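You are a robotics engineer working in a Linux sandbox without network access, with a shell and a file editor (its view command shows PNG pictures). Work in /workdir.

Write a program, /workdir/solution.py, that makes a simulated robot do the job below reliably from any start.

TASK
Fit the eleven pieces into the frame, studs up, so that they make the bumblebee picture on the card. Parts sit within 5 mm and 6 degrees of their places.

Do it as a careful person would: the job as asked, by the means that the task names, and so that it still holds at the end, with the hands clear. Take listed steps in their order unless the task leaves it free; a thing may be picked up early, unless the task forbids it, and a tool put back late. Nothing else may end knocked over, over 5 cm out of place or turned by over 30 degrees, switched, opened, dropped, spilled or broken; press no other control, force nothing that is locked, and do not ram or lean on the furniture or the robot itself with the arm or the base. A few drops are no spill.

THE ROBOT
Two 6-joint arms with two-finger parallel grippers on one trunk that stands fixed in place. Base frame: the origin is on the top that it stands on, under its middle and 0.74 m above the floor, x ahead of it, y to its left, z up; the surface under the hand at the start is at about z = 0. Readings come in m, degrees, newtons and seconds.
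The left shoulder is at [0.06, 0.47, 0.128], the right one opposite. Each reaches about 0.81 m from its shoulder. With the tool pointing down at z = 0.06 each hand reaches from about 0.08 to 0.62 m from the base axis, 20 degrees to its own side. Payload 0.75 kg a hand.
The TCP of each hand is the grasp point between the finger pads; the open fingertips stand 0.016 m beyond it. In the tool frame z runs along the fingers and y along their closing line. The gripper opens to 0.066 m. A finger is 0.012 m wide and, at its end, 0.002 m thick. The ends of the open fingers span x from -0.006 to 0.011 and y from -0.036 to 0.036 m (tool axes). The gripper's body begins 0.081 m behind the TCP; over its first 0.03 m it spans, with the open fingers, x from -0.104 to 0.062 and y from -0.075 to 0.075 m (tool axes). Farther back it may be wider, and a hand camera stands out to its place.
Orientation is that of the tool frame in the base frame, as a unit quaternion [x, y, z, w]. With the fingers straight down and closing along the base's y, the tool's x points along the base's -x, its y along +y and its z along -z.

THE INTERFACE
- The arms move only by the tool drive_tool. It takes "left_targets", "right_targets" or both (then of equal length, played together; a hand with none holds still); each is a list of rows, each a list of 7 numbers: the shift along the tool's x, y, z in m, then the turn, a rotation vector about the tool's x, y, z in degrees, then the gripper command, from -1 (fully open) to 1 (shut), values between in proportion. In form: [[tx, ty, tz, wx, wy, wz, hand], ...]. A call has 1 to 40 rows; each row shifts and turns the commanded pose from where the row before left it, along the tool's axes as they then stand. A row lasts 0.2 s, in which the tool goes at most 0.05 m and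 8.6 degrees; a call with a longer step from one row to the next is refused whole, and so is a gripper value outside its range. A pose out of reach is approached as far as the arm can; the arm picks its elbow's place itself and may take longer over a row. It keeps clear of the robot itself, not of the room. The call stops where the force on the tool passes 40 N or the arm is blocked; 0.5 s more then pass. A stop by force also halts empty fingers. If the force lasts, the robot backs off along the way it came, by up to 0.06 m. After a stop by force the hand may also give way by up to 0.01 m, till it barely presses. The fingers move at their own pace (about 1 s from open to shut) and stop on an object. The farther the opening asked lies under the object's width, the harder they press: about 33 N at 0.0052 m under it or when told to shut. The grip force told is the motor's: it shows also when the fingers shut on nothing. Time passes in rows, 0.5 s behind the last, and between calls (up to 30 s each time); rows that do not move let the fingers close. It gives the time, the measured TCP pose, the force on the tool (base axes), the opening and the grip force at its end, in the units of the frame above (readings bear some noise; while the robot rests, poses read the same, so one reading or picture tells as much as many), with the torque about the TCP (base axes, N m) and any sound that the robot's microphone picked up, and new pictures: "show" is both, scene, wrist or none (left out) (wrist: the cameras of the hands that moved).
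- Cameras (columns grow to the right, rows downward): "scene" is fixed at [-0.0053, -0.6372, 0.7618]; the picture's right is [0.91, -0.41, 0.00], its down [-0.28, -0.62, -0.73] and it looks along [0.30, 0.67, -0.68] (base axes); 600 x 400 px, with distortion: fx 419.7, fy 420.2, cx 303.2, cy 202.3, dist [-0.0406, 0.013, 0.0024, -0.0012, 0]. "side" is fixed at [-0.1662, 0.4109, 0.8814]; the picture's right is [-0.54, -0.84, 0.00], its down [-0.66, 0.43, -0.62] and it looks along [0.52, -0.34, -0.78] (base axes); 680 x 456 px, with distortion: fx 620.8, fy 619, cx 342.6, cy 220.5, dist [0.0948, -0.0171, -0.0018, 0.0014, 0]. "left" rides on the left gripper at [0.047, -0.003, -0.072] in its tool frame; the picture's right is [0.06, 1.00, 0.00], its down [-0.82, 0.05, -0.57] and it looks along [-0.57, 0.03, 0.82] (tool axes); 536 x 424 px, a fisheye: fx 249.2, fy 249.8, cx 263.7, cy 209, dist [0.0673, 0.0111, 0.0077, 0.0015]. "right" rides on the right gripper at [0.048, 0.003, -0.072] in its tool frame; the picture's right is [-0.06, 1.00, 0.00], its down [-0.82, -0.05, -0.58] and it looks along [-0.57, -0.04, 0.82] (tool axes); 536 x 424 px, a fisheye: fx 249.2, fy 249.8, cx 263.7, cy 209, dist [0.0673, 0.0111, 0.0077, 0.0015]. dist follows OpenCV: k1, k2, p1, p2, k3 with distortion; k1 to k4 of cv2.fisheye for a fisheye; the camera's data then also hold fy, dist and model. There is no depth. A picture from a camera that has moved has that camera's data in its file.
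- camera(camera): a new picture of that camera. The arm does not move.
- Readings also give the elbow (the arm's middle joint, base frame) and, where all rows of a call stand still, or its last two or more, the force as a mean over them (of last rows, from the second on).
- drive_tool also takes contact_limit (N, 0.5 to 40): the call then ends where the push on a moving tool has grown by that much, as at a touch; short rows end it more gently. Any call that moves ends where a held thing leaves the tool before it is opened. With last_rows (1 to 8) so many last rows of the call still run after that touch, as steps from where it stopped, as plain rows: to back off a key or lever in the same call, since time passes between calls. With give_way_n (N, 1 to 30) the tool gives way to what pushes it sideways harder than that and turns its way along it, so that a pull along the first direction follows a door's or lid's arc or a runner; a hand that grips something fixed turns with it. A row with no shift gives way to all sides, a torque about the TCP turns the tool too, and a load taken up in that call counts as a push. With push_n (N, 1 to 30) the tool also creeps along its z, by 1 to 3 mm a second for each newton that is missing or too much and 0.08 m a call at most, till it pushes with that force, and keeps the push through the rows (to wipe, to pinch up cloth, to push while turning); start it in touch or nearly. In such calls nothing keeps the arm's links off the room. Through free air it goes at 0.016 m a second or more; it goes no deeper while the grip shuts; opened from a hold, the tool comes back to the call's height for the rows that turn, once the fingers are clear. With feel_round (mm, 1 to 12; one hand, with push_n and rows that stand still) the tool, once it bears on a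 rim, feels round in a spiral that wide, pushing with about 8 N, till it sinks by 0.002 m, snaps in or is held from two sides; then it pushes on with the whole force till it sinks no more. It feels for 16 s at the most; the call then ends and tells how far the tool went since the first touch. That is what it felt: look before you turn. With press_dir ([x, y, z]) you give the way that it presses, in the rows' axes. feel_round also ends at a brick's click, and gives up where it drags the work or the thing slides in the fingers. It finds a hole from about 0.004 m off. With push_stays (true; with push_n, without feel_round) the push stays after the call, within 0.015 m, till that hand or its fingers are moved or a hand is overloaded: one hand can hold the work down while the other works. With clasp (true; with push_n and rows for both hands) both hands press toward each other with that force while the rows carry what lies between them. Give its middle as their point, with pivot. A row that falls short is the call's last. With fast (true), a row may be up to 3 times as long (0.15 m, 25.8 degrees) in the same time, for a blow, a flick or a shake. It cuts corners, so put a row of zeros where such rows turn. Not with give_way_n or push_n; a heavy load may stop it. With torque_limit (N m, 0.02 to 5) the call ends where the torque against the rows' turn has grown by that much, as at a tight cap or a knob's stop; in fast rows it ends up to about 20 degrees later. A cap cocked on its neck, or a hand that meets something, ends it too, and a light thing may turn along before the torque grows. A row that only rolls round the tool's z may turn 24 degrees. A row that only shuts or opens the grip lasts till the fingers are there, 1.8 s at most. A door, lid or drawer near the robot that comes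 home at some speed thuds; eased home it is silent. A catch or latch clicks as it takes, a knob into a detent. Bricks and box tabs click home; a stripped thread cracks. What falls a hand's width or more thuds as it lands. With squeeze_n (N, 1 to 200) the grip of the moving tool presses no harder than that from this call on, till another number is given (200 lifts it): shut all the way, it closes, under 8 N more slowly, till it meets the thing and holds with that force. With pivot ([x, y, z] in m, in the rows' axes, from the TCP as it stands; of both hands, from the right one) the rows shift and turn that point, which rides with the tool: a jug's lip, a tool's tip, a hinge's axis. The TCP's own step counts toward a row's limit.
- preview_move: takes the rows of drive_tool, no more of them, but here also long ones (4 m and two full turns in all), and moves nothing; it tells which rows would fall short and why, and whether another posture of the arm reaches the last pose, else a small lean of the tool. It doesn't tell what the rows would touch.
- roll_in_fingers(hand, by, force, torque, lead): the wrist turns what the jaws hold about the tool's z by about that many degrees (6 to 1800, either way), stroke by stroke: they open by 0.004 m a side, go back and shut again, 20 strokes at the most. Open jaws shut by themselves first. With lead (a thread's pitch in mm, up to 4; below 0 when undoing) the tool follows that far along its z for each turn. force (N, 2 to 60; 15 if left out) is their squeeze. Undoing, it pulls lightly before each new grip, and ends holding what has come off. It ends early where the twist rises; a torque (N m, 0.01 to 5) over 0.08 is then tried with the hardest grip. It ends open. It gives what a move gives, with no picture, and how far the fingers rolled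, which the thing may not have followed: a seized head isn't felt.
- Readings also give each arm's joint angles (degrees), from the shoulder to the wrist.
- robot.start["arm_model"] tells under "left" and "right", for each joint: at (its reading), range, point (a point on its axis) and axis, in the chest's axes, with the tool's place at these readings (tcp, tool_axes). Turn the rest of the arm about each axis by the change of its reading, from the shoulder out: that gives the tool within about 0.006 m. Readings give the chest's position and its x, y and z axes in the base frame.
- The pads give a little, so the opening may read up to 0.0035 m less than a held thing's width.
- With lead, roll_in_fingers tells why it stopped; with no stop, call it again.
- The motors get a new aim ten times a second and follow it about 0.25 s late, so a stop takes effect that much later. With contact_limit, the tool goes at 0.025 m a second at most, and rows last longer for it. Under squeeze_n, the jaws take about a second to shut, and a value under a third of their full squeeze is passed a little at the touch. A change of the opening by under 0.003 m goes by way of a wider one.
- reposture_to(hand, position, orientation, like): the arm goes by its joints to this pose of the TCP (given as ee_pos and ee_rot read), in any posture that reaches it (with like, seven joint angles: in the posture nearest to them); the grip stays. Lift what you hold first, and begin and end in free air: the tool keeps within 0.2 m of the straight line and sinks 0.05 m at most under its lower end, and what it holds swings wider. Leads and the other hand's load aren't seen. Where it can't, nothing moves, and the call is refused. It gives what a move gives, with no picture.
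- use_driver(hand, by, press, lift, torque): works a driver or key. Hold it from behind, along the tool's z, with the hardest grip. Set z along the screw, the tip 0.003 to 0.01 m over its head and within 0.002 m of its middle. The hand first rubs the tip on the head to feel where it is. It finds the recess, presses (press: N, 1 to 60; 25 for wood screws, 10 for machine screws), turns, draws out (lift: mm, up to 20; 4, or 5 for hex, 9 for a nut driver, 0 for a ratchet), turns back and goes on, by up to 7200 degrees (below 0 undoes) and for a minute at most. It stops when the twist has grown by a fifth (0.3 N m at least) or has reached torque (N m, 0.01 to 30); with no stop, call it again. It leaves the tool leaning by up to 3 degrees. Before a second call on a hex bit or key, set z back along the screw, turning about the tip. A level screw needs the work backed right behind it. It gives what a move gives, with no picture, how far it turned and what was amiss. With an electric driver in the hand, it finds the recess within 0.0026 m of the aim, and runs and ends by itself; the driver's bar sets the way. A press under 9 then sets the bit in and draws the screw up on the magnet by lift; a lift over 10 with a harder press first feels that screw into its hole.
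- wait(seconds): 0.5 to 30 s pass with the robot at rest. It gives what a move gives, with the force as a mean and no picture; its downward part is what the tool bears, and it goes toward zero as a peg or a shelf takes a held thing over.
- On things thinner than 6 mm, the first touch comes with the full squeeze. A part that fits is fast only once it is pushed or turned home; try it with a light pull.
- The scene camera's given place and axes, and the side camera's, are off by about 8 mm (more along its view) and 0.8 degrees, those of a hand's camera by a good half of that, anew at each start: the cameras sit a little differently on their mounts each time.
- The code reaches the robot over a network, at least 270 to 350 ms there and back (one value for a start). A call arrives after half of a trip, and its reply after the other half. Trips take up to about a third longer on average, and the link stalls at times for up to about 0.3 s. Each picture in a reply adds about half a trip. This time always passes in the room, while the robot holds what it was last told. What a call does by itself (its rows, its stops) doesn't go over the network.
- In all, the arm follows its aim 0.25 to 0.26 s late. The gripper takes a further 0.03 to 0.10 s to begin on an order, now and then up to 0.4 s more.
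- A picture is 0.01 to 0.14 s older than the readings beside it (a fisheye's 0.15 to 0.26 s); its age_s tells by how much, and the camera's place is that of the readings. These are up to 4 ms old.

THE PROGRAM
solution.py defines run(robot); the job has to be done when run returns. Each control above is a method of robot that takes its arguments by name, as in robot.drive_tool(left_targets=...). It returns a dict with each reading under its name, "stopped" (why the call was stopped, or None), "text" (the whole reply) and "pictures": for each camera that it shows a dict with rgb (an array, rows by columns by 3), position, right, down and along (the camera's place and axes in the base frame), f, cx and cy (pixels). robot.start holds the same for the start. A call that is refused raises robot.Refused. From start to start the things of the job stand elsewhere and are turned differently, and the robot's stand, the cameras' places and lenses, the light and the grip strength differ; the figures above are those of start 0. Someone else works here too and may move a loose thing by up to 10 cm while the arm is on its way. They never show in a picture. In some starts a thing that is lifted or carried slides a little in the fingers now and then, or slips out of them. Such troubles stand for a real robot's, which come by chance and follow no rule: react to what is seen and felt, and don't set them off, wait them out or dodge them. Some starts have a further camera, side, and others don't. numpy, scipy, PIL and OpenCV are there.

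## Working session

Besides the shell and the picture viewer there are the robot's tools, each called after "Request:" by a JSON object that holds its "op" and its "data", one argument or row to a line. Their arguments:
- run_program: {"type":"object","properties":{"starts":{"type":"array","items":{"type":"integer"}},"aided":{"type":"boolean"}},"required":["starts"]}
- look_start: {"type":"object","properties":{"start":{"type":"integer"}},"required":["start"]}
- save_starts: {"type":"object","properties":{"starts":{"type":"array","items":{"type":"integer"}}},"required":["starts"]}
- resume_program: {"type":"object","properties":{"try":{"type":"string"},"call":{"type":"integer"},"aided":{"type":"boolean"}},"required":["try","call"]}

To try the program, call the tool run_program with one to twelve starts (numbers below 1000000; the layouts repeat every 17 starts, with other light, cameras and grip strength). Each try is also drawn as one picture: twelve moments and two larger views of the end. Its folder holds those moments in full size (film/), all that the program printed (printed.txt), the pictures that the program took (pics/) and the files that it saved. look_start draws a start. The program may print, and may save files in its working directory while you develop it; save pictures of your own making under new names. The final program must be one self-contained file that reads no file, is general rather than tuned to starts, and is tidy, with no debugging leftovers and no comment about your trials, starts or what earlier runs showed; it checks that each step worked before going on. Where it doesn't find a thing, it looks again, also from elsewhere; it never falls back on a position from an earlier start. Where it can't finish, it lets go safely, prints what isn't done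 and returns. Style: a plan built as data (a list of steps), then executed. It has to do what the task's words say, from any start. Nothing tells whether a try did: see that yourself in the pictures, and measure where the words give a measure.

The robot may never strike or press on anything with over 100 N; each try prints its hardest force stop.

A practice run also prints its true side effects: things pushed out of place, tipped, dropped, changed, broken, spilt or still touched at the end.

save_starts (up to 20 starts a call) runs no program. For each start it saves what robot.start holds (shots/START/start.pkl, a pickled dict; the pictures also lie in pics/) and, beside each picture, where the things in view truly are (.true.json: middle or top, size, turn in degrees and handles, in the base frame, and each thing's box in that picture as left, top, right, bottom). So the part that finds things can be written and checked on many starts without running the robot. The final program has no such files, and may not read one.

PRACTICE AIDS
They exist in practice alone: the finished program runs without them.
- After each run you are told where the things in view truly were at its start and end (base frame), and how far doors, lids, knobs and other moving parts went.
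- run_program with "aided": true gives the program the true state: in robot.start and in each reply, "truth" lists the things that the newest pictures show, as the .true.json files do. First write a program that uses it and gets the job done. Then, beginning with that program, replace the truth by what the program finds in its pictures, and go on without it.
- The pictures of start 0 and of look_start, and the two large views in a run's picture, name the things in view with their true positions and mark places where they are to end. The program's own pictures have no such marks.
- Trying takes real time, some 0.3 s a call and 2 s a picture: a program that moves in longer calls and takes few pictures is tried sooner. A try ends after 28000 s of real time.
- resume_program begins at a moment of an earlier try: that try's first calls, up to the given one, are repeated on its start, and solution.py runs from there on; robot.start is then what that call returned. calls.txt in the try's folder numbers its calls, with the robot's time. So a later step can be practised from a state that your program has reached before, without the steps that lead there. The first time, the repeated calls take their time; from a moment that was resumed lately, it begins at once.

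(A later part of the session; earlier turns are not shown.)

Request:
{"op": "run_program", "data": {
  "starts": [0],
  "aided": true
}}

```text
start 0: the program ran to its end; ended at 57 s after 44 calls; force stops 0; side effects: none; picture: runs/003_start0/film.png
truly, at the start (base frame, m): mosaic frame middle [0.365, 0.005, 0.018], turned -90.0 degrees; hooked mosaic piece middle [0.226, 0.236, 0.018], turned 14.0 degrees; chunky mosaic piece middle [0.357, -0.158, 0.018], turned -91.0 degrees; square mosaic piece middle [0.221, 0.091, 0.018], turned -86.0 degrees; large corner mosaic piece middle [0.445, -0.32, 0.018], turned -90.0 degrees; long stepped mosaic piece middle [0.298, -0.328, 0.018], turned 23.0 degrees; pronged mosaic piece middle [0.311, 0.236, 0.018], turned -25.0 degrees; straight mosaic piece middle [0.241, -0.184, 0.018], turned 115.0 degrees; short stepped mosaic piece middle [0.154, -0.125, 0.009], turned 27.0 degrees; small corner mosaic piece middle [0.429, 0.357, 0.018], turned -172.0 degrees; branched mosaic piece middle [0.435, 0.193, 0.018], turned 11.0 degrees; notched mosaic piece middle [0.326, 0.347, 0.018], turned 66.0 degrees; grey project board middle [0.345, 0.005, 0.007], turned -90.0 degrees; picture card middle [0.623, 0.024, 0.133], turned -89.0 degrees
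truly, at the end (base frame, m): mosaic frame middle [0.365, 0.005, 0.018], turned -90.0 degrees; hooked mosaic piece middle [0.226, 0.236, 0.018], turned 14.0 degrees; chunky mosaic piece middle [0.357, -0.158, 0.018], turned -91.0 degrees; square mosaic piece middle [0.221, 0.091, 0.018], turned -86.0 degrees; large corner mosaic piece middle [0.445, -0.32, 0.018], turned -90.0 degrees; long stepped mosaic piece middle [0.341, -0.241, 0.018], turned 22.0 degrees; pronged mosaic piece middle [0.311, 0.236, 0.018], turned -25.0 degrees; straight mosaic piece middle [0.241, -0.184, 0.018], turned 115.0 degrees; short stepped mosaic piece middle [0.154, -0.125, 0.009], turned 27.0 degrees; small corner mosaic piece middle [0.429, 0.357, 0.018], turned -172.0 degrees; branched mosaic piece middle [0.435, 0.193, 0.018], turned 11.0 degrees; notched mosaic piece middle [0.326, 0.347, 0.018], turned 66.0 degrees; grey project board middle [0.345, 0.005, 0.007], turned -90.0 degrees; picture card middle [0.623, 0.024, 0.133], turned -89.0 degrees
 84.4, -0.1, 104.3, 36.7]
left_elbow: [0.0735, 0.4594, 0.4352]
right_ee_pos: [0.3885, 0.0156, 0.2035]
right_ee_rot: [0.002, 0.98, -0.001, 0.197]
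right_contact_force: [-0.4, -1.2, -0.2]
right_moment: [-0.05, 0.08, -0.04]
right_grip_width: 0.0661
right_gripper_force: 0.0
right_joint angles: [62.7, 52.2, 0.0, 13.6, -20.6, 102.6, 56.2]
right_elbow: [0.1845, -0.2282, 0.2648]
right hand out of reach, approached as far as the arm can: row 4 (row 4: the arm is stretched; short by 0.01 m and 2.0 degrees)
right joints allow a turn about the tool's z of: [120.0, -230.0]
chest position: [-0.0, 0.0, 0.1282]
chest axes: [[1.0, 0.0, 0.0], [0.0, 1.0, 0.0], [0.0, 0.0, 1.0]]
taken
right t 3.4 err [-74.6  -4.8  29.8] [ 0.14  2.16 -0.09] [-0.3, -0.8, 0.8] None
right t 5.8 err [-73.3  -3.7  18.3] [-0.42  2.74 -0.21] [2.6, 3.6, 0.4] None
right t 8.2 err [-74.3 -83.7  29.3] [0.58 2.27 0.01] [-1.2, -2.7, -0.2] None
right t 11.2 err [-75.6 -84.   24.8] [-0.46  2.64  0.23] [2.7, 2.7, 0.5] None
right t 13.3 err [-76.5 -84.9  36.6] [0.8  1.83 0.23] [-0.2, 0.6, 0.4] None
right t 16.1 err [-77.6 -84.2  27.9] [0.11 2.64 0.34] [1.9, 1.3, -0.2] None
right t 18.0 err [-77.7 -84.4  27.9] [0.23 2.64 0.23] [2.0, 1.5, -0.3] None
right t 19.8 err [-77.8 -85.5  28. ] [0.23 2.64 0.23] [1.1, 1.0, -1.0] None
right t 21.1 err [-77.8 -86.4  28. ] [0.23 2.64 0.23] [0.3, 0.7, -0.4] None
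right t 22.3 err [-78.  -87.1  28.1] [0.23 2.64 0.23] [-0.3, -1.2, -0.1] None
right t 23.6 err [-78.2 -87.6  28.4] [0.34 2.52 0.23] [-0.9, -0.2, -0.3] None
right t 24.9 err [-78.2 -87.2  28.8] [0.34 2.52 0.23] [-1.1, -0.7, -0.6] None
right t 26.2 err [-78.1 -88.   29. ] [0.34 2.41 0.23] [-1.8, -0.9, -0.1] None
right t 28.7 err [-79.6 -81.8  24.1] [1.15 2.41 0.23] [-2.5, 0.1, 0.7] None
right t 31.4 err [-74.3 -83.2  31.7] [1.15 2.06 0.23] [2.1, 0.4, 0.2] None
right t 34.2 err [-77.3 -88.   35.1] [0.34 2.06 0.23] [-1.0, -1.7, 0.3] None
right t 36.6 err [-76.  -88.2  37.6] [0.34 1.95 0.23] [-0.7, -1.7, 0.9] None
right t 40.1 err [-74.2 -85.6  29.8] [1.03 2.18 0.11] [-1.5, -0.8, -1.3] None
left t 43.7 err [ 0.6 -0.1  3.9] [ 0.11 -0.23  0.23] [-0.1, 0.7, 1.1] None
left t 46.1 err [ 1.   1.3 -1.5] [0.23 0.46 0.  ] [1.8, 0.4, 0.0] None
left t 49.2 err [-0.2  1.9 -0.5] [ 0.11 -0.23 -0.11] [-1.1, 1.4, 0.8] None
left t 51.8 err [ 1.   0.5 -4.1] [0.69 0.34 0.11] [2.8, -2.0, -1.2] None
left t 54.0 err [ 1.8  1.2 -2.6] [0.69 0.11 0.11] [1.8, -2.2, -1.0] None
left t 56.7 err [ 1.3  2.7 -0.8] [ 0.34 -0.34  0.  ] [-1.2, 2.0, 0.6] None
```

```bash
cd /workdir; ls runs/003_start0 runs/003_start0/pics; head -c 1800 runs/003_start0/printed.txt; head -5 runs/003_start0/calls.txt | cut -c1-300
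```

```text
runs/003_start0:
calls.txt
film
film.png
log.pkl
pics
printed.txt
solution.py

runs/003_start0/pics:
000_left.json
000_left.png
000_right.json
000_right.png
000_scene.json
000_scene.png
000_side.json
000_side.png
002_right.json
002_right.png
004_right.json
004_right.png
007_right.json
007_right.png
009_right.json
009_right.png
012_right.json
012_right.png
014_right.json
014_right.png
016_right.json
016_right.png
019_right.json
019_right.png
029_right.json
029_right.png
031_right.json
031_right.png
034_right.json
034_right.png
036_right.json
036_right.png
039_right.json
039_right.png
041_left.json
041_left.png
044_left.json
044_left.png
046_left.json
046_left.png
049_left.json
049_left.png
051_left.json
051_left.png
053_left.json
053_left.png
/workdir/runs/003_start0 3.13.15 (main, Aug  5 2026, 12:25:43) [GCC 15.3.0] ['Refused', 'start']
right t 1.7 err [-11.5  -4.4   3.5] [-0.06  2.27 -0.25] [-0.4, -1.2, -0.2] None
time: 1.7
left_ee_pos: [0.3056, 0.2867, 0.3046]
left_ee_rot: [0.001, 1.0, 0.004, -0.004]
left_contact_force: [0.1, -0.1, 1.0]
left_moment: [0.02, 0.05, -0.04]
left_grip_width: 0.0659
left_gripper_force: 0.0
left_joint angles: [36.8, -8.0, 0.0, 84.4, -0.1, 104.3, 36.7]
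left_elbow: [0.0735, 0.4594, 0.4352]
right_ee_pos: [0.3885, 0.0156, 0.2035]
right_ee_rot: [0.002, 0.98, -0.001, 0.197]
right_contact_force: [-0.4, -1.2, -0.2]
right_moment: [-0.05, 0.08, -0.04]
right_grip_width: 0.0661
right_gripper_force: 0.0
right_joint angles: [62.7, 52.2, 0.0, 13.6, -20.6, 102.6, 56.2]
right_elbow: [0.1845, -0.2282, 0.2648]
right hand out of reach, approached as far as the arm can: row 4 (row 4: the arm is stretched; short by 0.01 m and 2.0 degrees)
right joints allow a turn about the tool's z of: [120.0, -230.0]
chest position: [-0.0, 0.0, 0.1282]
chest axes: [[1.0, 0.0, 0.0], [0.0, 1.0, 0.0], [0.0, 0.0, 1.0]]
taken
right t 3.4 err [-74.6  -4.8  29.8] [ 0.14  2.16 -0.09] [-0.3, -0.8, 0.8] None
right t 5.8 err [-73.3  -3.7  18.3] [-0.42  2.74 -0.21] [2.6, 3.6, 0.4] None
right t 8.2 err [-74.3 -83.7  29.3] [0.58 2.27 0.01] [-1.2, -2.7, -0.2] None
right t 11.2 err [-75.6 -84.   24.8] [-0.46  2.64  0.23] [2.7, 2.7, 0.5] None
right t 13.3 err [-76.5 -84.9  36.6] [0.8  1.83 0.23] [-0.2, 0.6, 0.4] None
right t 16.1 err [-77.6 -84.2  27.9] [0.11 2.64 0.34] [1.9, 1.3, -0.2] None
right t 18.0 err [-77.7 -84.4  27.9] [0.23 2.64 0.23] [2.0, 1.5, -0.3] None
right t 19.8 err [-77.8 -85.5  28. ] [0.23 2.64 0.23] [1.1, 1.0, -1.0] None
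right t 21.1 err [-77.8 -86.4  28. ] [0.23 2.64 0.23] [0.3, 0.7, -0.4] None
right t 22.3 err 1 1.7 s drive_tool
2 2.1 s camera
3 3.4 s drive_tool
4 3.7 s camera
5 5.8 s drive_tool
```

View /workdir/runs/003_start0/film.png

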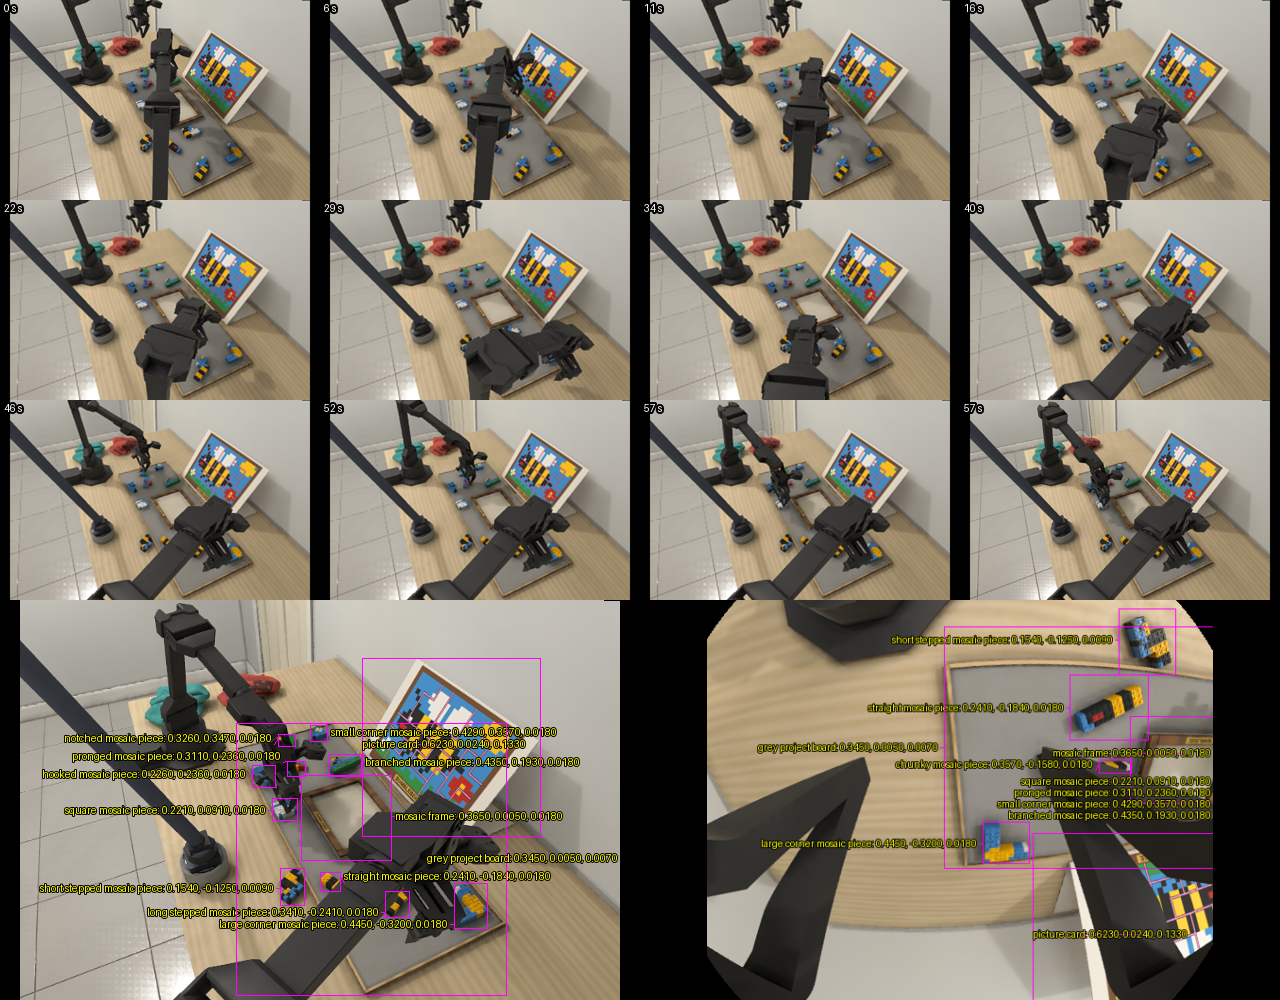

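```bash
cd /workdir; cat > mont.py <<'E'
import sys,cv2,numpy as np
def mont(ims,cols,out,scale=1):
    ims=[cv2.imread(i) if isinstance(i,str) else i for i in ims]
    h=max(i.shape[0] for i in ims); w=max(i.shape[1] for i in ims)
    rows=(len(ims)+cols-1)//cols
    M=np.zeros((rows*h,cols*w,3),np.uint8)
    for k,i in enumerate(ims): M[k//cols*h:k//cols*h+i.shape[0],k%cols*w:k%cols*w+i.shape[1]]=i
    if scale!=1: M=cv2.resize(M,None,fx=scale,fy=scale,interpolation=cv2.INTER_CUBIC if scale>1 else cv2.INTER_AREA)
    cv2.imwrite(out,M)
if __name__=='__main__':
    mont(sys.argv[3:],int(sys.argv[1]),'view/a.png',float(sys.argv[2]))
E
cd runs/003_start0/pics; python3 - <<'E'
import sys; sys.path.insert(0,'/workdir')
from mont import mont
mont(['004_right.png','009_right.png','041_left.png','044_left.png','046_left.png','049_left.png','051_left.png','053_left.png','029_right.png'],3,'/workdir/view/a.png')
E
```

```text
(no output)
```

View /workdir/view/a.png

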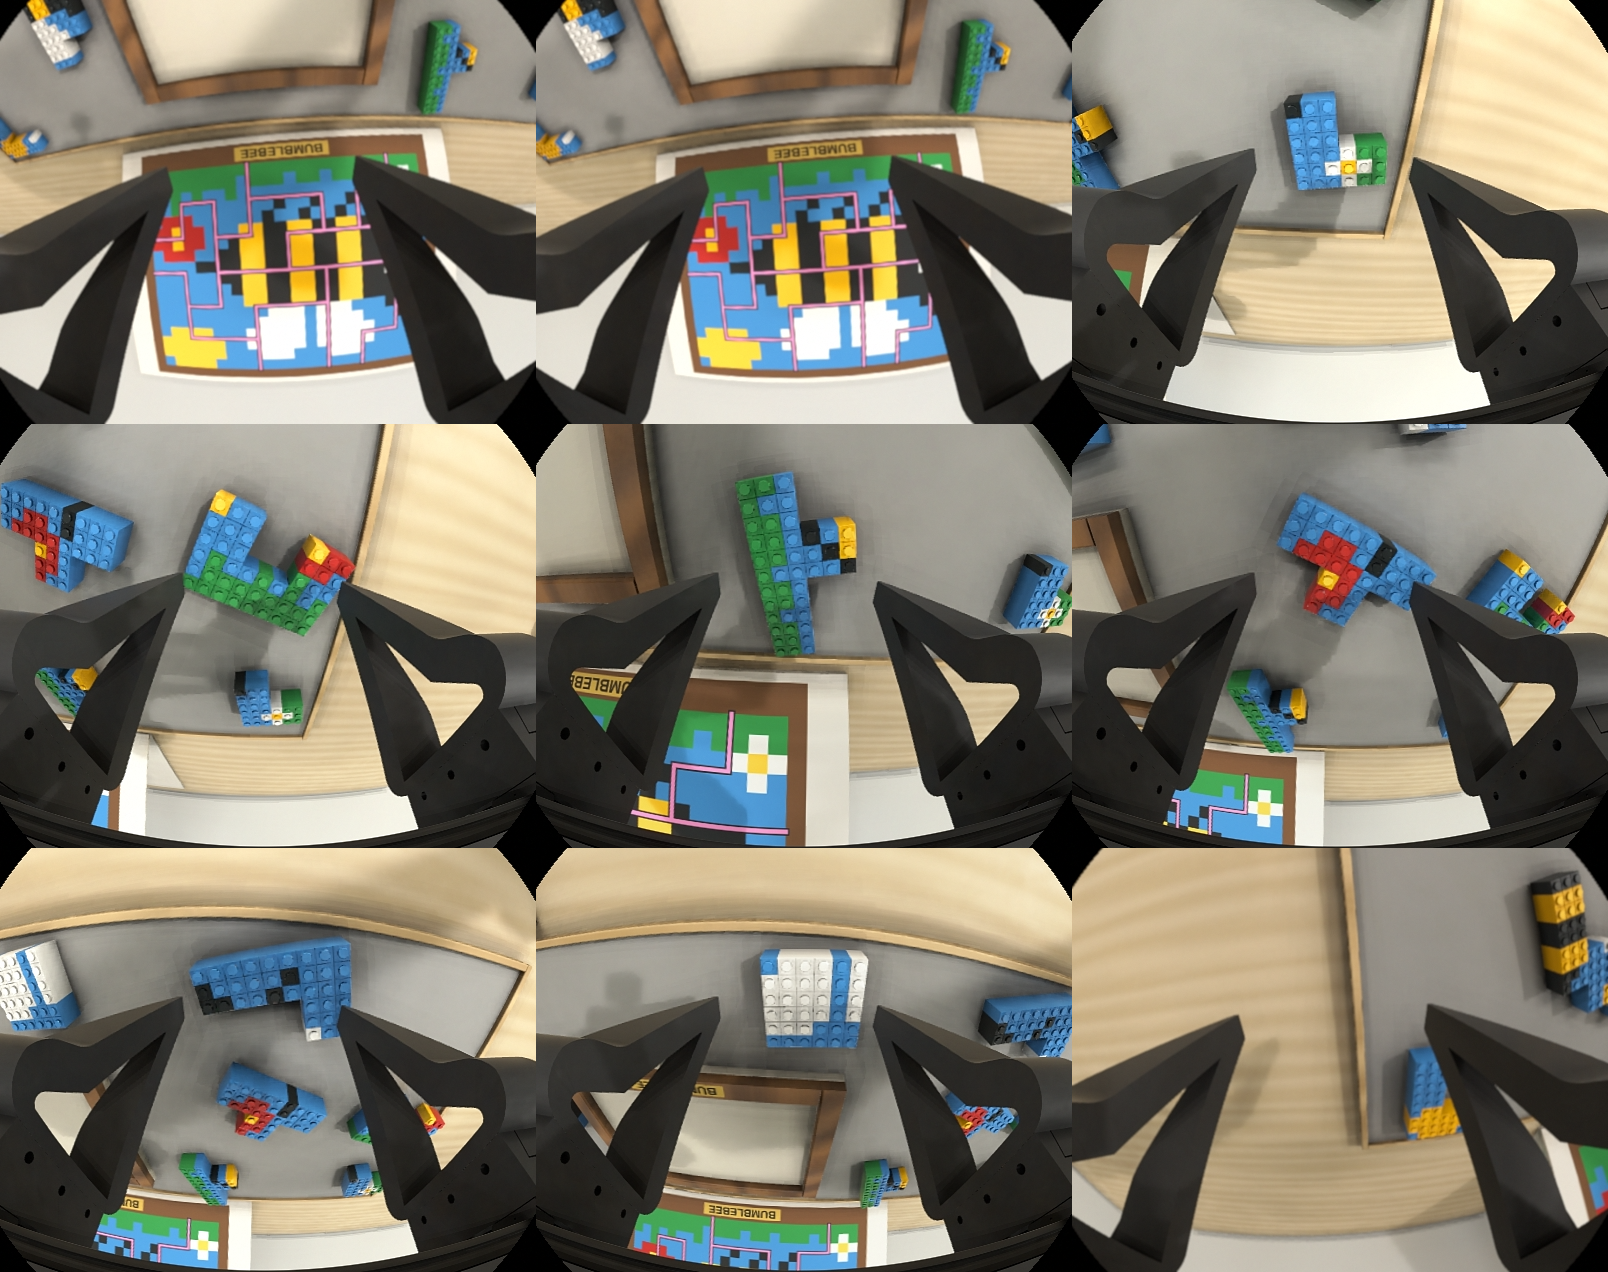

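```bash
cd /workdir; cat > cam0.py <<'E'
import numpy as np, cv2
def proj_cam(pic,X):
    k=pic['dist']
    if pic['model']=='fisheye':
        r=np.hypot(X[...,0],X[...,1])+1e-12; t=np.arctan2(r,X[...,2]); t2=t*t
        s=t*(1+t2*(k[0]+t2*(k[1]+t2*(k[2]+t2*k[3]))))/r
        x,y=X[...,0]*s,X[...,1]*s
    else:
        a,b=X[...,0]/X[...,2],X[...,1]/X[...,2]; r2=a*a+b*b; s=1+r2*(k[0]+r2*(k[1]+r2*k[4]))
        x=a*s+2*k[2]*a*b+k[3]*(r2+2*a*a); y=b*s+k[2]*(r2+2*b*b)+2*k[3]*a*b
    return np.stack([pic['f']*x+pic['cx'],pic['fy']*y+pic['cy']],-1)
def proj(pic,P):
    R=np.array([pic['right'],pic['down'],pic['along']])
    return proj_cam(pic,(P-pic['position'])@R.T)
def ray(pic,uv):
    K=np.array([[pic['f'],0,pic['cx']],[0,pic['fy'],pic['cy']],[0,0,1]])
    uv=np.array(uv,float).reshape(-1,1,2)
    u=(cv2.fisheye.undistortPoints(uv,K,np.array(pic['dist'])) if pic['model']=='fisheye' else cv2.undistortPoints(uv,K,np.array(pic['dist']))).reshape(-1,2)
    return u
E
python3 - <<'E'
import pickle,numpy as np,cv2
from cam0 import *
log=pickle.load(open('runs/003_start0/log.pkl','rb'))
pic=log[1]['pictures']['right']
cv2.imwrite('view/a.png',cv2.resize(pic['rgb'][110:400,110:480,::-1],None,fx=4,fy=4,interpolation=cv2.INTER_CUBIC))
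print(log[1].keys()); print(log[1]['truth'] if 'truth' in log[1] else None)
E
```

```text
dict_keys(['stopped', 'text', 'taken', 'truth', 'pictures'])
[{'name': 'mosaic frame', 'centre': [0.365, 0.005, 0.018], 'size': [0.225, 0.177, 0.017], 'yaw': -90.0, 'tilt': 0, 'foot_top_z': [0.009, 0.026]}, {'name': 'hooked mosaic piece', 'centre': [0.226, 0.236, 0.018], 'size': [0.047, 0.071, 0.018], 'yaw': 14.0, 'tilt': 0, 'foot_top_z': [0.009, 0.027]}, {'name': 'chunky mosaic piece', 'centre': [0.357, -0.158, 0.018], 'size': [0.047, 0.071, 0.018], 'yaw': -91.0, 'tilt': 0, 'foot_top_z': [0.009, 0.027]}, {'name': 'square mosaic piece', 'centre': [0.221, 0.091, 0.018], 'size': [0.047, 0.047, 0.018], 'yaw': -86.0, 'tilt': 0, 'foot_top_z': [0.009, 0.027]}, {'name': 'large corner mosaic piece', 'centre': [0.445, -0.32, 0.018], 'size': [0.071, 0.071, 0.018], 'yaw': -90.0, 'tilt': 0, 'foot_top_z': [0.009, 0.027]}, {'name': 'long stepped mosaic piece', 'centre': [0.298, -0.328, 0.018], 'size': [0.095, 0.047, 0.018], 'yaw': 23.0, 'tilt': 0, 'foot_top_z': [0.009, 0.027]}, {'name': 'pronged mosaic piece', 'centre': [0.311, 0.236, 0.018], 'size': [0.047, 0.071, 0.018], 'yaw': -25.0, 'tilt': 0, 'foot_top_z': [0.009, 0.027]}, {'name': 'straight mosaic piece', 'centre': [0.241, -0.184, 0.018], 'size': [0.095, 0.023, 0.018], 'yaw': 115.0, 'tilt': 0, 'foot_top_z': [0.009, 0.027]}, {'name': 'short stepped mosaic piece', 'centre': [0.154, -0.125, 0.009], 'size': [0.071, 0.047, 0.018], 'yaw': 27.0, 'tilt': 0, 'foot_top_z': [0.0, 0.018]}, {'name': 'small corner mosaic piece', 'centre': [0.429, 0.357, 0.018], 'size': [0.047, 0.047, 0.018], 'yaw': -172.0, 'tilt': 0, 'foot_top_z': [0.009, 0.027]}, {'name': 'branched mosaic piece', 'centre': [0.435, 0.193, 0.018], 'size': [0.095, 0.047, 0.018], 'yaw': 11.0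, 'tilt': 0, 'foot_top_z': [0.009, 0.027]}, {'name': 'notched mosaic piece', 'centre': [0.326, 0.347, 0.018], 'size': [0.071, 0.047, 0.018], 'yaw': 66.0, 'tilt': 0, 'foot_top_z': [0.009, 0.027]}, {'name': 'grey project board', 'centre': [0.345, 0.005, 0.007], 'size': [0.79, 0.32, 0.013], 'yaw': -90.0, 'tilt': 0, 'foot_top_z': [0.0, 0.013]}, {'name': 'picture card', 'centre': [0.623, 0.024, 0.133], 'size': [0.42, 0.193, 0.265], 'yaw': -89.0, 'tilt': 0, 'foot_top_z': [0.0, 0.265]}]
```

View /workdir/view/a.png

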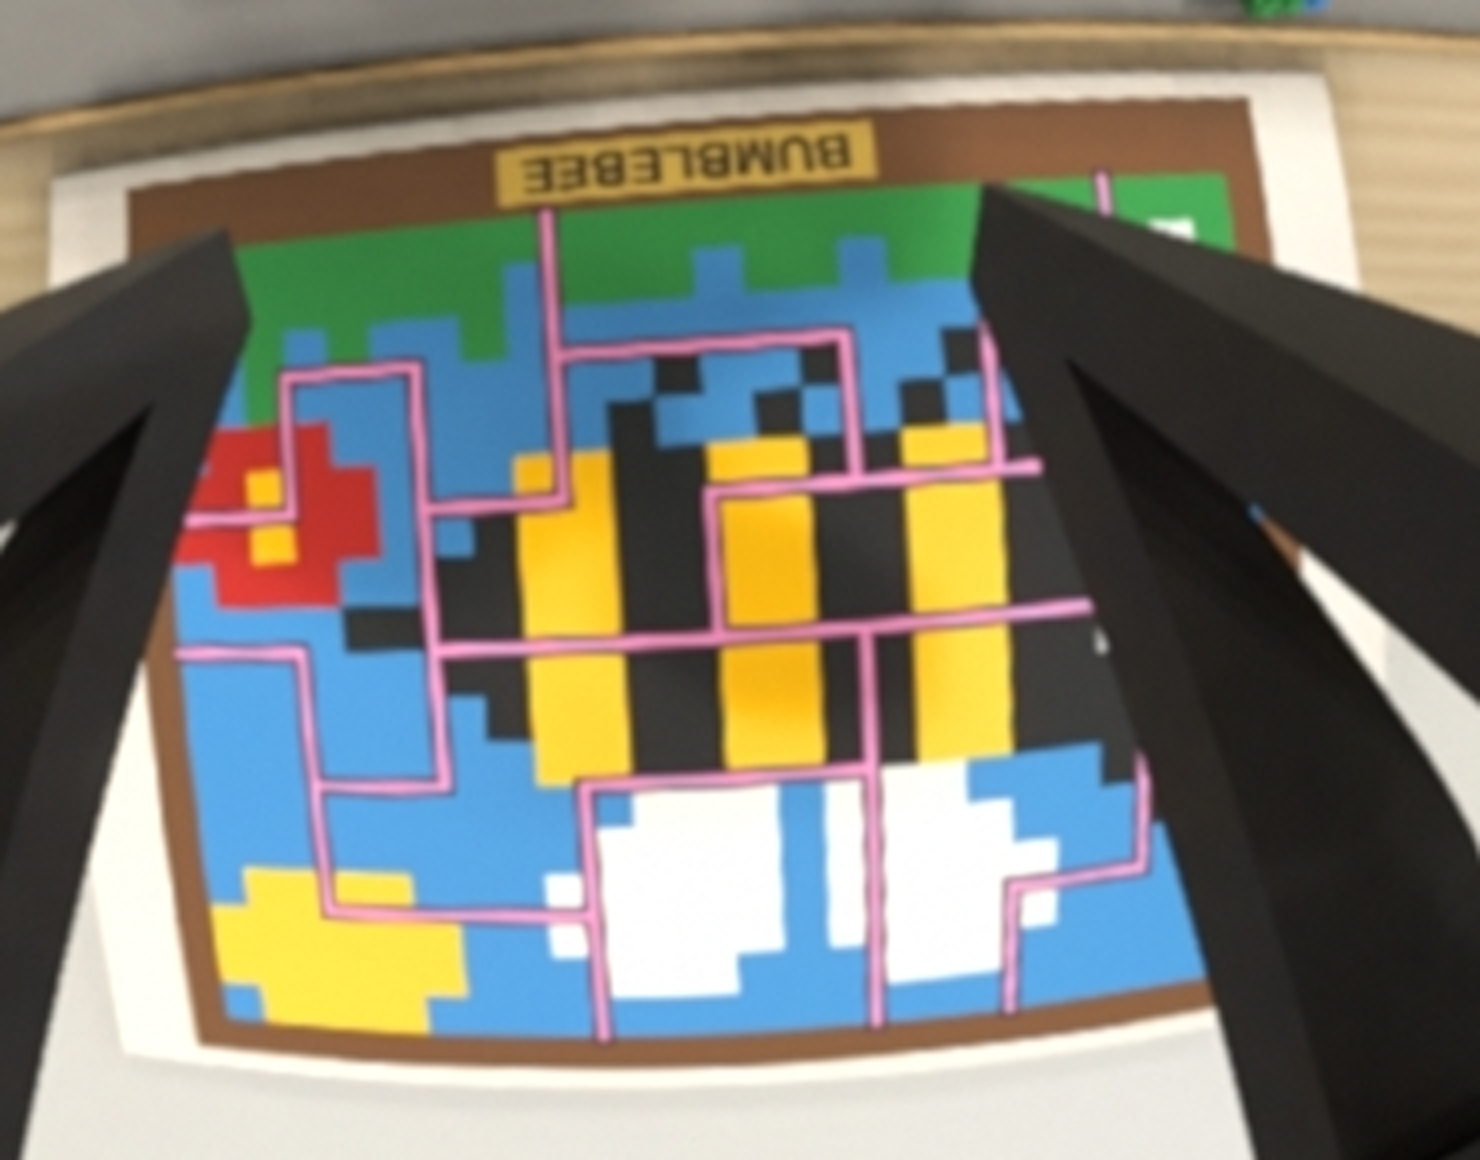

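```bash
cd /workdir; python3 - <<'E'
import pickle,numpy as np,cv2
from cam0 import *
log=pickle.load(open('runs/003_start0/log.pkl','rb'))
pic=log[1]['pictures']['right']
uv=np.array([(547,212),(1100,175),(603,1040),(877,1025),(1010,1010),(178,653),(435,650),(285,378),(330,912),(866,630),(1142,865)])
uv=(uv+.5)/4-.5+110
cr=np.array([(5,6),(1,6),(5,0),(3,0),(2,0),(8,3),(6,3),(7,5),(7,1),(3,3),(1,1)])*3.
H,_=cv2.findHomography(cr,ray(pic,uv))
S=30
g=np.stack(np.meshgrid((np.arange(24*S)+.5)/S,(np.arange(18*S)+.5)/S),-1)
g=np.concatenate([g,np.ones_like(g[...,:1])],-1)
m=proj_cam(pic,g@H.T).astype('f4')
A=cv2.remap(pic['rgb'],m[...,0],m[...,1],cv2.INTER_CUBIC)
# other: colour-class ECC against start 9 scene
p9=pickle.load(open('shots/9/start.pkl','rb'))['pictures']['scene']
sift=cv2.SIFT_create()
big=cv2.resize(p9['rgb'][20:240,100:330],None,fx=4,fy=4,interpolation=cv2.INTER_CUBIC)
k1,d1=sift.detectAndCompute(cv2.GaussianBlur(A,(0,0),3),None);k2,d2=sift.detectAndCompute(big,None)
ms=[a for a,b in cv2.BFMatcher().knnMatch(d1,d2,2) if a.distance<.8*b.distance]
H2,inl=cv2.findHomography(np.array([k1[a.queryIdx].pt for a in ms]),np.array([k2[a.trainIdx].pt for a in ms]),cv2.RANSAC,4)
print(inl.sum())
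B=cv2.warpPerspective(big,H2,(24*S,18*S),flags=cv2.WARP_INVERSE_MAP|cv2.INTER_CUBIC)
for I in (A,B):
    for i in range(24):
        for j in range(18): cv2.circle(I,(i*S+S//2,j*S+S//2),1,(255,0,255),-1)
cv2.imwrite('view/a.png',np.hstack([A,B])[...,::-1])
pal={'b':(75,150,215),'w':(245,245,245),'y':(250,200,40),'k':(45,45,45),'r':(195,45,40),'g':(55,140,65)}
for I,gain in ((A,1),(B,1.2)):
    for j in range(18):
        print(''.join(min(pal,key=lambda k:np.sum((np.array(pal[k])-gain*I[j*S+10:j*S+20,i*S+10:i*S+20].reshape(-1,3).mean(0))**2)) for i in range(24)))
    print()
E
```

```text
40
kbbbbbbbbbbbbbbbbbbyyyyb
kkbbbbwwwbbbwwwbbbyyyyyy
kkbbbwwwwwbwwwwwbbyyyyyy
kkbbbwwwwwbwwwwwbbbyyyyb
kkkbbbwwwwbwwwwbbbbbbbbb
kkkkbbbwwwbwwwbbbbbbbbbb
kkkkkkyykkyykkyybbbbbbbb
kkkkkkyykkyykkyykbbbbbbb
kkkkkkyykkyykkyykkbbbbbb
kkkkkkyykkyykkyykkkkbbbb
kkkkkkyykkyykkyykkbbrrrb
kkkkkkyykkyykkyykbbrryrr
kkkkkkyykkyykkyybbbrryrk
kkkkkkbkbbkbbkbbbbbbrrrk
kkkkkkkbbkbbkbbbbbbbbggk
kkkkkkbbbbbbbbbbgbbgbgkk
gkkkkkggbggbgggbggggggkk
ggggkkggggggggggggggggkk

bbbbbbbbbbbbbbbbbbbyyyyb
bbbbbbwwwbbbwwwbbbyyyyyy
bbbbbwwwwwbwwwwwbbyyyyyy
bkbbbwwwwwbwwwwwbbbyyyyb
bbkbbbwwwwbwwwwbbbbbbbbb
bbbkbbbwwwbwwwbbbbbbbbbb
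bbbkkkyykkyykkyybbbbbbbb
bbkkkkyykkyykkyykbbbbbbb
bkkwkkyykkyykkyykkbbbbbb
bkkkkkyykkyykkyykkkkbbbb
bkrrkkyykkyykkyykkbbrrrb
bbkkkkyykkyykkyykbbrryrr
bbbbbkyykkyykkyybbbrryrr
bbbbbbbkbbkbbkbbbbbbrrrb
bwbbbbkbbkbbkbbbbbbbbgbb
wywbbbbbbbbbbbbbgbbgbgbg
gwggbgggbggbgggbgggggggg
gggggggggggggggggggggggg
```

View /workdir/view/a.png

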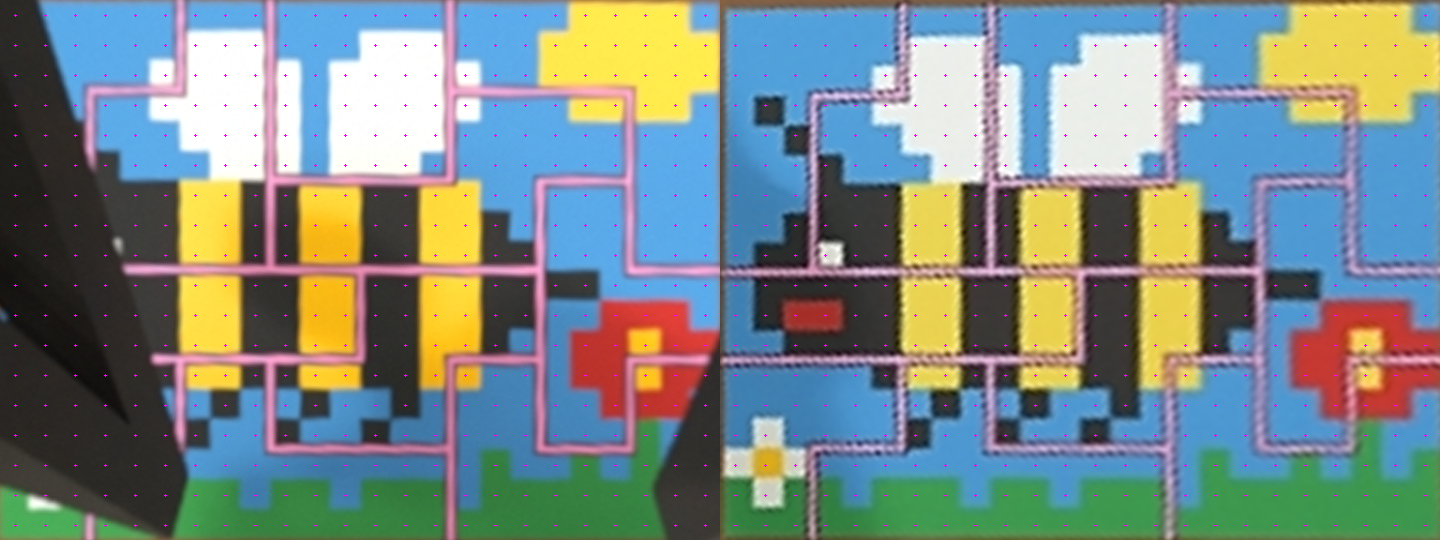

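```bash
cd /workdir
cat > design.py <<'E'
STUDS = """
bbbbbbbbbbbbbbbbbbbyyyyb
bbbbbbwwwbbbwwwbbbyyyyyy
bbbbbwwwwwbwwwwwbbyyyyyy
bkbbbwwwwwbwwwwwbbbyyyyb
bbkbbbwwwwbwwwwbbbbbbbbb
bbbkbbbwwwbwwwbbbbbbbbbb
bbbkkkyykkyykkyybbbbbbbb
bbkkkkyykkyykkyykbbbbbbb
bkkwkkyykkyykkyykkbbbbbb
bkkkkkyykkyykkyykkkkbbbb
bkrrkkyykkyykkyykkbbrrrb
bbkkkkyykkyykkyykbbrryrr
bbbbbkyykkyykkyybbbrryrr
bbbbbbbkbbkbbkbbbbbbrrrb
bwbbbbkbbkbbkbbbbbbbbgbb
wywbbbbbbbbbbbbbgbbgbgbg
gwggbgggbggbgggbgggggggg
gggggggggggggggggggggggg
""".split()
TILING = "HHCSSLLL HCCSSGGL HCCGGGPL TTTTOOPP MMBOONPN MBBBBNNN".split()
E
cat > kin0.py <<'E'
import numpy as np
from scipy.spatial.transform import Rotation as Rot
L1=np.hypot(.05955,.3); OFF=np.arctan2(.05955,.3); L2=.3; L3=.1997
def Rz(a): c,s=np.cos(a),np.sin(a); return np.array([[c,-s,0],[s,c,0],[0,0,1]])
def Ry(a): c,s=np.cos(a),np.sin(a); return np.array([[c,0,s],[0,1,0],[-s,0,c]])
def Rx(a): c,s=np.cos(a),np.sin(a); return np.array([[1,0,0],[0,c,-s],[0,s,c]])
def fk(q,sh):
    R=Rz(q[0])@Ry(q[1]); e=sh+R@Ry(OFF)@[0,0,L1]; R=R@Ry(q[2]); w=e+R@[0,0,L2]
    R=R@Rz(q[3])@Ry(q[4])@Rz(q[5]); return w+R[:,2]*L3,R,e
def ik(p,R,sh):
    w=p-R[:,2]*L3-sh; q0=np.arctan2(w[1],w[0]); r=np.hypot(w[0],w[1]); d=np.linalg.norm(w)
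    c=(d*d-L1*L1-L2*L2)/(2*L1*L2)
    if c>1: return None
    b=np.arccos(c); a=np.arctan2(r,w[2])-np.arctan2(L2*np.sin(b),L1+L2*c)
    q1=a-OFF; q2=b+OFF
    W=(Rz(q0)@Ry(q1+q2)).T@R
    return np.array([q0,q1,q2,np.arctan2(W[1,2],W[0,2]),np.arccos(W[2,2]),np.arctan2(W[2,1],-W[2,0])])
def qread(r,side):
    j=np.radians(r[side+'_joint angles'])[[0,1,3,4,5,6]]
    return j*([-1,1,1,-1,1,-1] if side=='left' else 1)
SH={'left':np.array([.06,.47,.128]),'right':np.array([.06,-.47,.128])}
E
cat > solution.py <<'E'
import numpy as np, pickle, os, sys, time
sys.path.insert(0,'/workdir')
from kin0 import *

def down(yaw, pitch=0):
    return Rot.from_euler('z', yaw, degrees=True) * Rot.from_euler('y', 180+pitch, degrees=True)
log=[]
class Arm:
    def __init__(s, robot, side):
        s.robot, s.side = robot, side
        s.read(robot.start); s.cp, s.cr = s.p.copy(), s.r; s.g=-1
    def read(s, r):
        s.last=r; s.p=np.array(r[s.side+'_ee_pos']); s.r=Rot.from_quat(r[s.side+'_ee_rot'])
    def sync(s,p,r):
        out=s.robot.reposture_to(hand=s.side,position=list(p),orientation=list(map(float,r.as_quat())))
        s.cp,s.cr=np.array(p,float),r; s.read(out); print(out['text'])
        log.append(dict(side=s.side,cp=s.cp,cr=r.as_matrix(),out=out,tag='sync'))
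    def go(s, p, r, step=0.03, hold=1, tag='', snap=False, **kw):
        p=np.array(p,float)
        q=ik(p,r.as_matrix(),SH[s.side])
        if q is None or q[2]<np.radians(22): print('unreachable',p); return
        rv=(s.cr.inv()*r).as_rotvec()
        n=int(max(1,np.ceil(np.linalg.norm(p-s.cp)/step),np.ceil(np.degrees(np.linalg.norm(rv))/8)))
        rows=[];cur=s.cr
        for i in range(n):
            rows.append([*map(float,cur.inv().apply((p-s.cp)/n)),*map(float,np.degrees(rv/n)),s.g]); cur=cur*Rot.from_rotvec(rv/n)
        rows+=[[0]*6+[s.g]]*hold
        out=s.robot.drive_tool(**{s.side+'_targets':rows},**kw)
        s.cp,s.cr=p,r; s.read(out)
        e=dict(side=s.side,cp=s.cp,cr=r.as_matrix(),out=out,tag=tag,g=s.g)
        if snap: e['pic']=s.robot.camera(camera=s.side)['pictures'][s.side]
        log.append(e)
        if out['stopped'] or 'reach' in out['text']: print(out['text'])
        return out

def run(robot):
    R=Arm(robot,'right'); L=Arm(robot,'left')
    t0=time.time()
    R.sync([0.3,-0.25,0.15],down(0)); L.sync([0.3,0.3,0.2],down(0))
    for A,sg in ((R,-1),(L,1)):
        A.go([0.5,sg*0.55,0.08],down(sg*90))
        for g in (-1,-.7,-.4,0,.3,.6,.8,1):
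            A.g=g; A.go(A.cp,A.cr,hold=6,tag='finger',snap=True)
        A.g=-1; A.go([0.3,sg*0.3,0.15],down(0))
    R.go([0.3,-0.3,0.09],down(0))
    for p in [(0.357,-0.158),(0.445,-0.32),(0.298,-0.328),(0.341,-0.241),(0.241,-0.184),(0.154,-0.125)]:
        R.go([*p,0.065],down(0),tag='piece',snap=True)
    R.go([0.3,-0.3,0.15],down(0))
    print('real',time.time()-t0)
    for p,y,t in [((.36,.03,.12),0,0),((.34,.04,.06),0,0),((.3,.08,.06),0,0),((.3,.08,.055),-90,0),((.3,.0,.06),-90,0),((.28,.0,.06),-180,0),((.3,.08,.06),-135,0),((.36,.08,.06),-45,0),((.42,.08,.06),0,0),((.42,.08,.06),0,-20),((.42,.0,.06),0,-25),((.42,.0,.06),-90,-25),((.36,.06,.06),0,0)]:
        L.go(p,down(y,t),tag='frame',snap=True)
    rng=np.random.default_rng(0)
    c=np.array([.33,.07,.065])
    for ax in range(3):
        for d in list(range(0,9))+list(range(7,-9,-1)):
            L.go(c+np.eye(3)[ax]*d*.001,down(0),tag='ramp%d'%ax,hold=0,snap=d%4==0)
    print('real',time.time()-t0)
    for k in range(60):
        q=ik(c,down(0).as_matrix(),SH['left'])+np.radians(rng.uniform(-1,1,6)*[1,1,1.5,2,2,2])
        p,M,_=fk(q,SH['left']); L.go(p,Rot.from_matrix(M),tag='rand',hold=1,snap=k<30)
        if k%10==0: L.go(L.cp,L.cr,tag='still',hold=10)
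    print('real',time.time()-t0)
    pickle.dump(log,open('log.pkl','wb'))
E
```

```text
(no output)
```

Request:
{"op": "run_program", "data": {
  "starts": [0],
  "aided": true
}}

```text
start 0: the program ran to its end; ended at 334 s after 270 calls; force stops 0; side effects: none; picture: runs/004_start0/film.png
truly, at the start (base frame, m): mosaic frame middle [0.365, 0.005, 0.018], turned -90.0 degrees; hooked mosaic piece middle [0.226, 0.236, 0.018], turned 14.0 degrees; chunky mosaic piece middle [0.357, -0.158, 0.018], turned -91.0 degrees; square mosaic piece middle [0.221, 0.091, 0.018], turned -86.0 degrees; large corner mosaic piece middle [0.445, -0.32, 0.018], turned -90.0 degrees; long stepped mosaic piece middle [0.298, -0.328, 0.018], turned 23.0 degrees; pronged mosaic piece middle [0.311, 0.236, 0.018], turned -25.0 degrees; straight mosaic piece middle [0.241, -0.184, 0.018], turned 115.0 degrees; short stepped mosaic piece middle [0.154, -0.125, 0.009], turned 27.0 degrees; small corner mosaic piece middle [0.429, 0.357, 0.018], turned -172.0 degrees; branched mosaic piece middle [0.435, 0.193, 0.018], turned 11.0 degrees; notched mosaic piece middle [0.326, 0.347, 0.018], turned 66.0 degrees; grey project board middle [0.345, 0.005, 0.007], turned -90.0 degrees; picture card middle [0.623, 0.024, 0.133], turned -89.0 degrees
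truly, at the end (base frame, m): mosaic frame middle [0.367, 0.004, 0.018], turned -91.0 degrees; hooked mosaic piece middle [0.226, 0.236, 0.018], turned 14.0 degrees; chunky mosaic piece middle [0.357, -0.158, 0.018], turned -91.0 degrees; square mosaic piece middle [0.221, 0.091, 0.018], turned -86.0 degrees; large corner mosaic piece middle [0.445, -0.32, 0.018], turned -90.0 degrees; long stepped mosaic piece middle [0.298, -0.328, 0.018], turned 23.0 degrees; pronged mosaic piece middle [0.311, 0.236, 0.018], turned -25.0 degrees; straight mosaic piece middle [0.241, -0.184, 0.018], turned 115.0 degrees; short stepped mosaic piece middle [0.154, -0.125, 0.009], turned 27.0 degrees; small corner mosaic piece middle [0.429, 0.357, 0.018], turned -172.0 degrees; branched mosaic piece middle [0.435, 0.193, 0.018], turned 11.0 degrees; notched mosaic piece middle [0.326, 0.347, 0.018], turned 66.0 degrees; grey project board middle [0.345, 0.005, 0.007], turned -90.0 degrees; picture card middle [0.623, 0.024, 0.133], turned -89.0 degrees
time: 2.5
left_ee_pos: [0.3056, 0.2867, 0.3046]
left_ee_rot: [0.001, 1.0, 0.004, -0.004]
left_contact_force: [0.0, 0.0, 1.0]
left_moment: [0.02, 0.04, -0.04]
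left_grip_width: 0.0659
left_gripper_force: 0.0
left_joint angles: [36.8, -8.0, 0.0, 84.4, -0.1, 104.3, 36.7]
left_elbow: [0.0735, 0.4594, 0.4352]
right_ee_pos: [0.2991, -0.2494, 0.1429]
right_ee_rot: [0.001, 1.0, -0.009, -0.01]
right_contact_force: [2.1, 1.9, -0.3]
right_moment: [-0.06, 0.06, -0.03]
right_grip_width: 0.0661
right_gripper_force: 0.0
right_joint angles: [42.6, -3.0, 0.0, 110.1, 0.1, 74.4, 42.6]
right_elbow: [0.0905, -0.4412, 0.4308]
chest position: [-0.0, 0.0, 0.1282]
chest axes: [[1.0, 0.0, 0.0], [0.0, 1.0, 0.0], [0.0, 0.0, 1.0]]
time: 4.0
left_ee_pos: [0.2996, 0.2998, 0.1944]
left_ee_rot: [0.001, 1.0, 0.007, -0.01]
left_contact_force: [2.2, -1.1, 0.3]
left_moment: [0.09, 0.05, 0.0]
left_grip_width: 0.0659
left_gripper_force: 0.1
left_joint angles: [35.4, -11.0, 0.0, 108.6, 0.0, 83.8, 35.2]
left_elbow: [0.0613, 0.4686, 0.4341]
right_ee_pos: [0.299, -0.2495, 0.1428]
right_ee_rot: [0.001, 1.0, -0.008, -0.01]
right_contact_force: [1.6, 2.1, 0.8]
right_moment: [-0.04, 0.05, 0.01]
right_grip_width: 0.0661
right_gripper_force: 0.1
right_joint angles: [42.6, -3.0, 0.0, 110.2, 0.1, 74.4, 42.6]
right_elbow: [0.0905, -0.4412, 0.4308]
chest position: [-0.0, 0.0, 0.1282]
chest axes: [[1.0, 0.0, 0.0], [0.0, 1.0, 0.0], [0.0, 0.0, 1.0]]
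real 107.02425861358643
real 269.17767119407654
real 378.15771436691284
```

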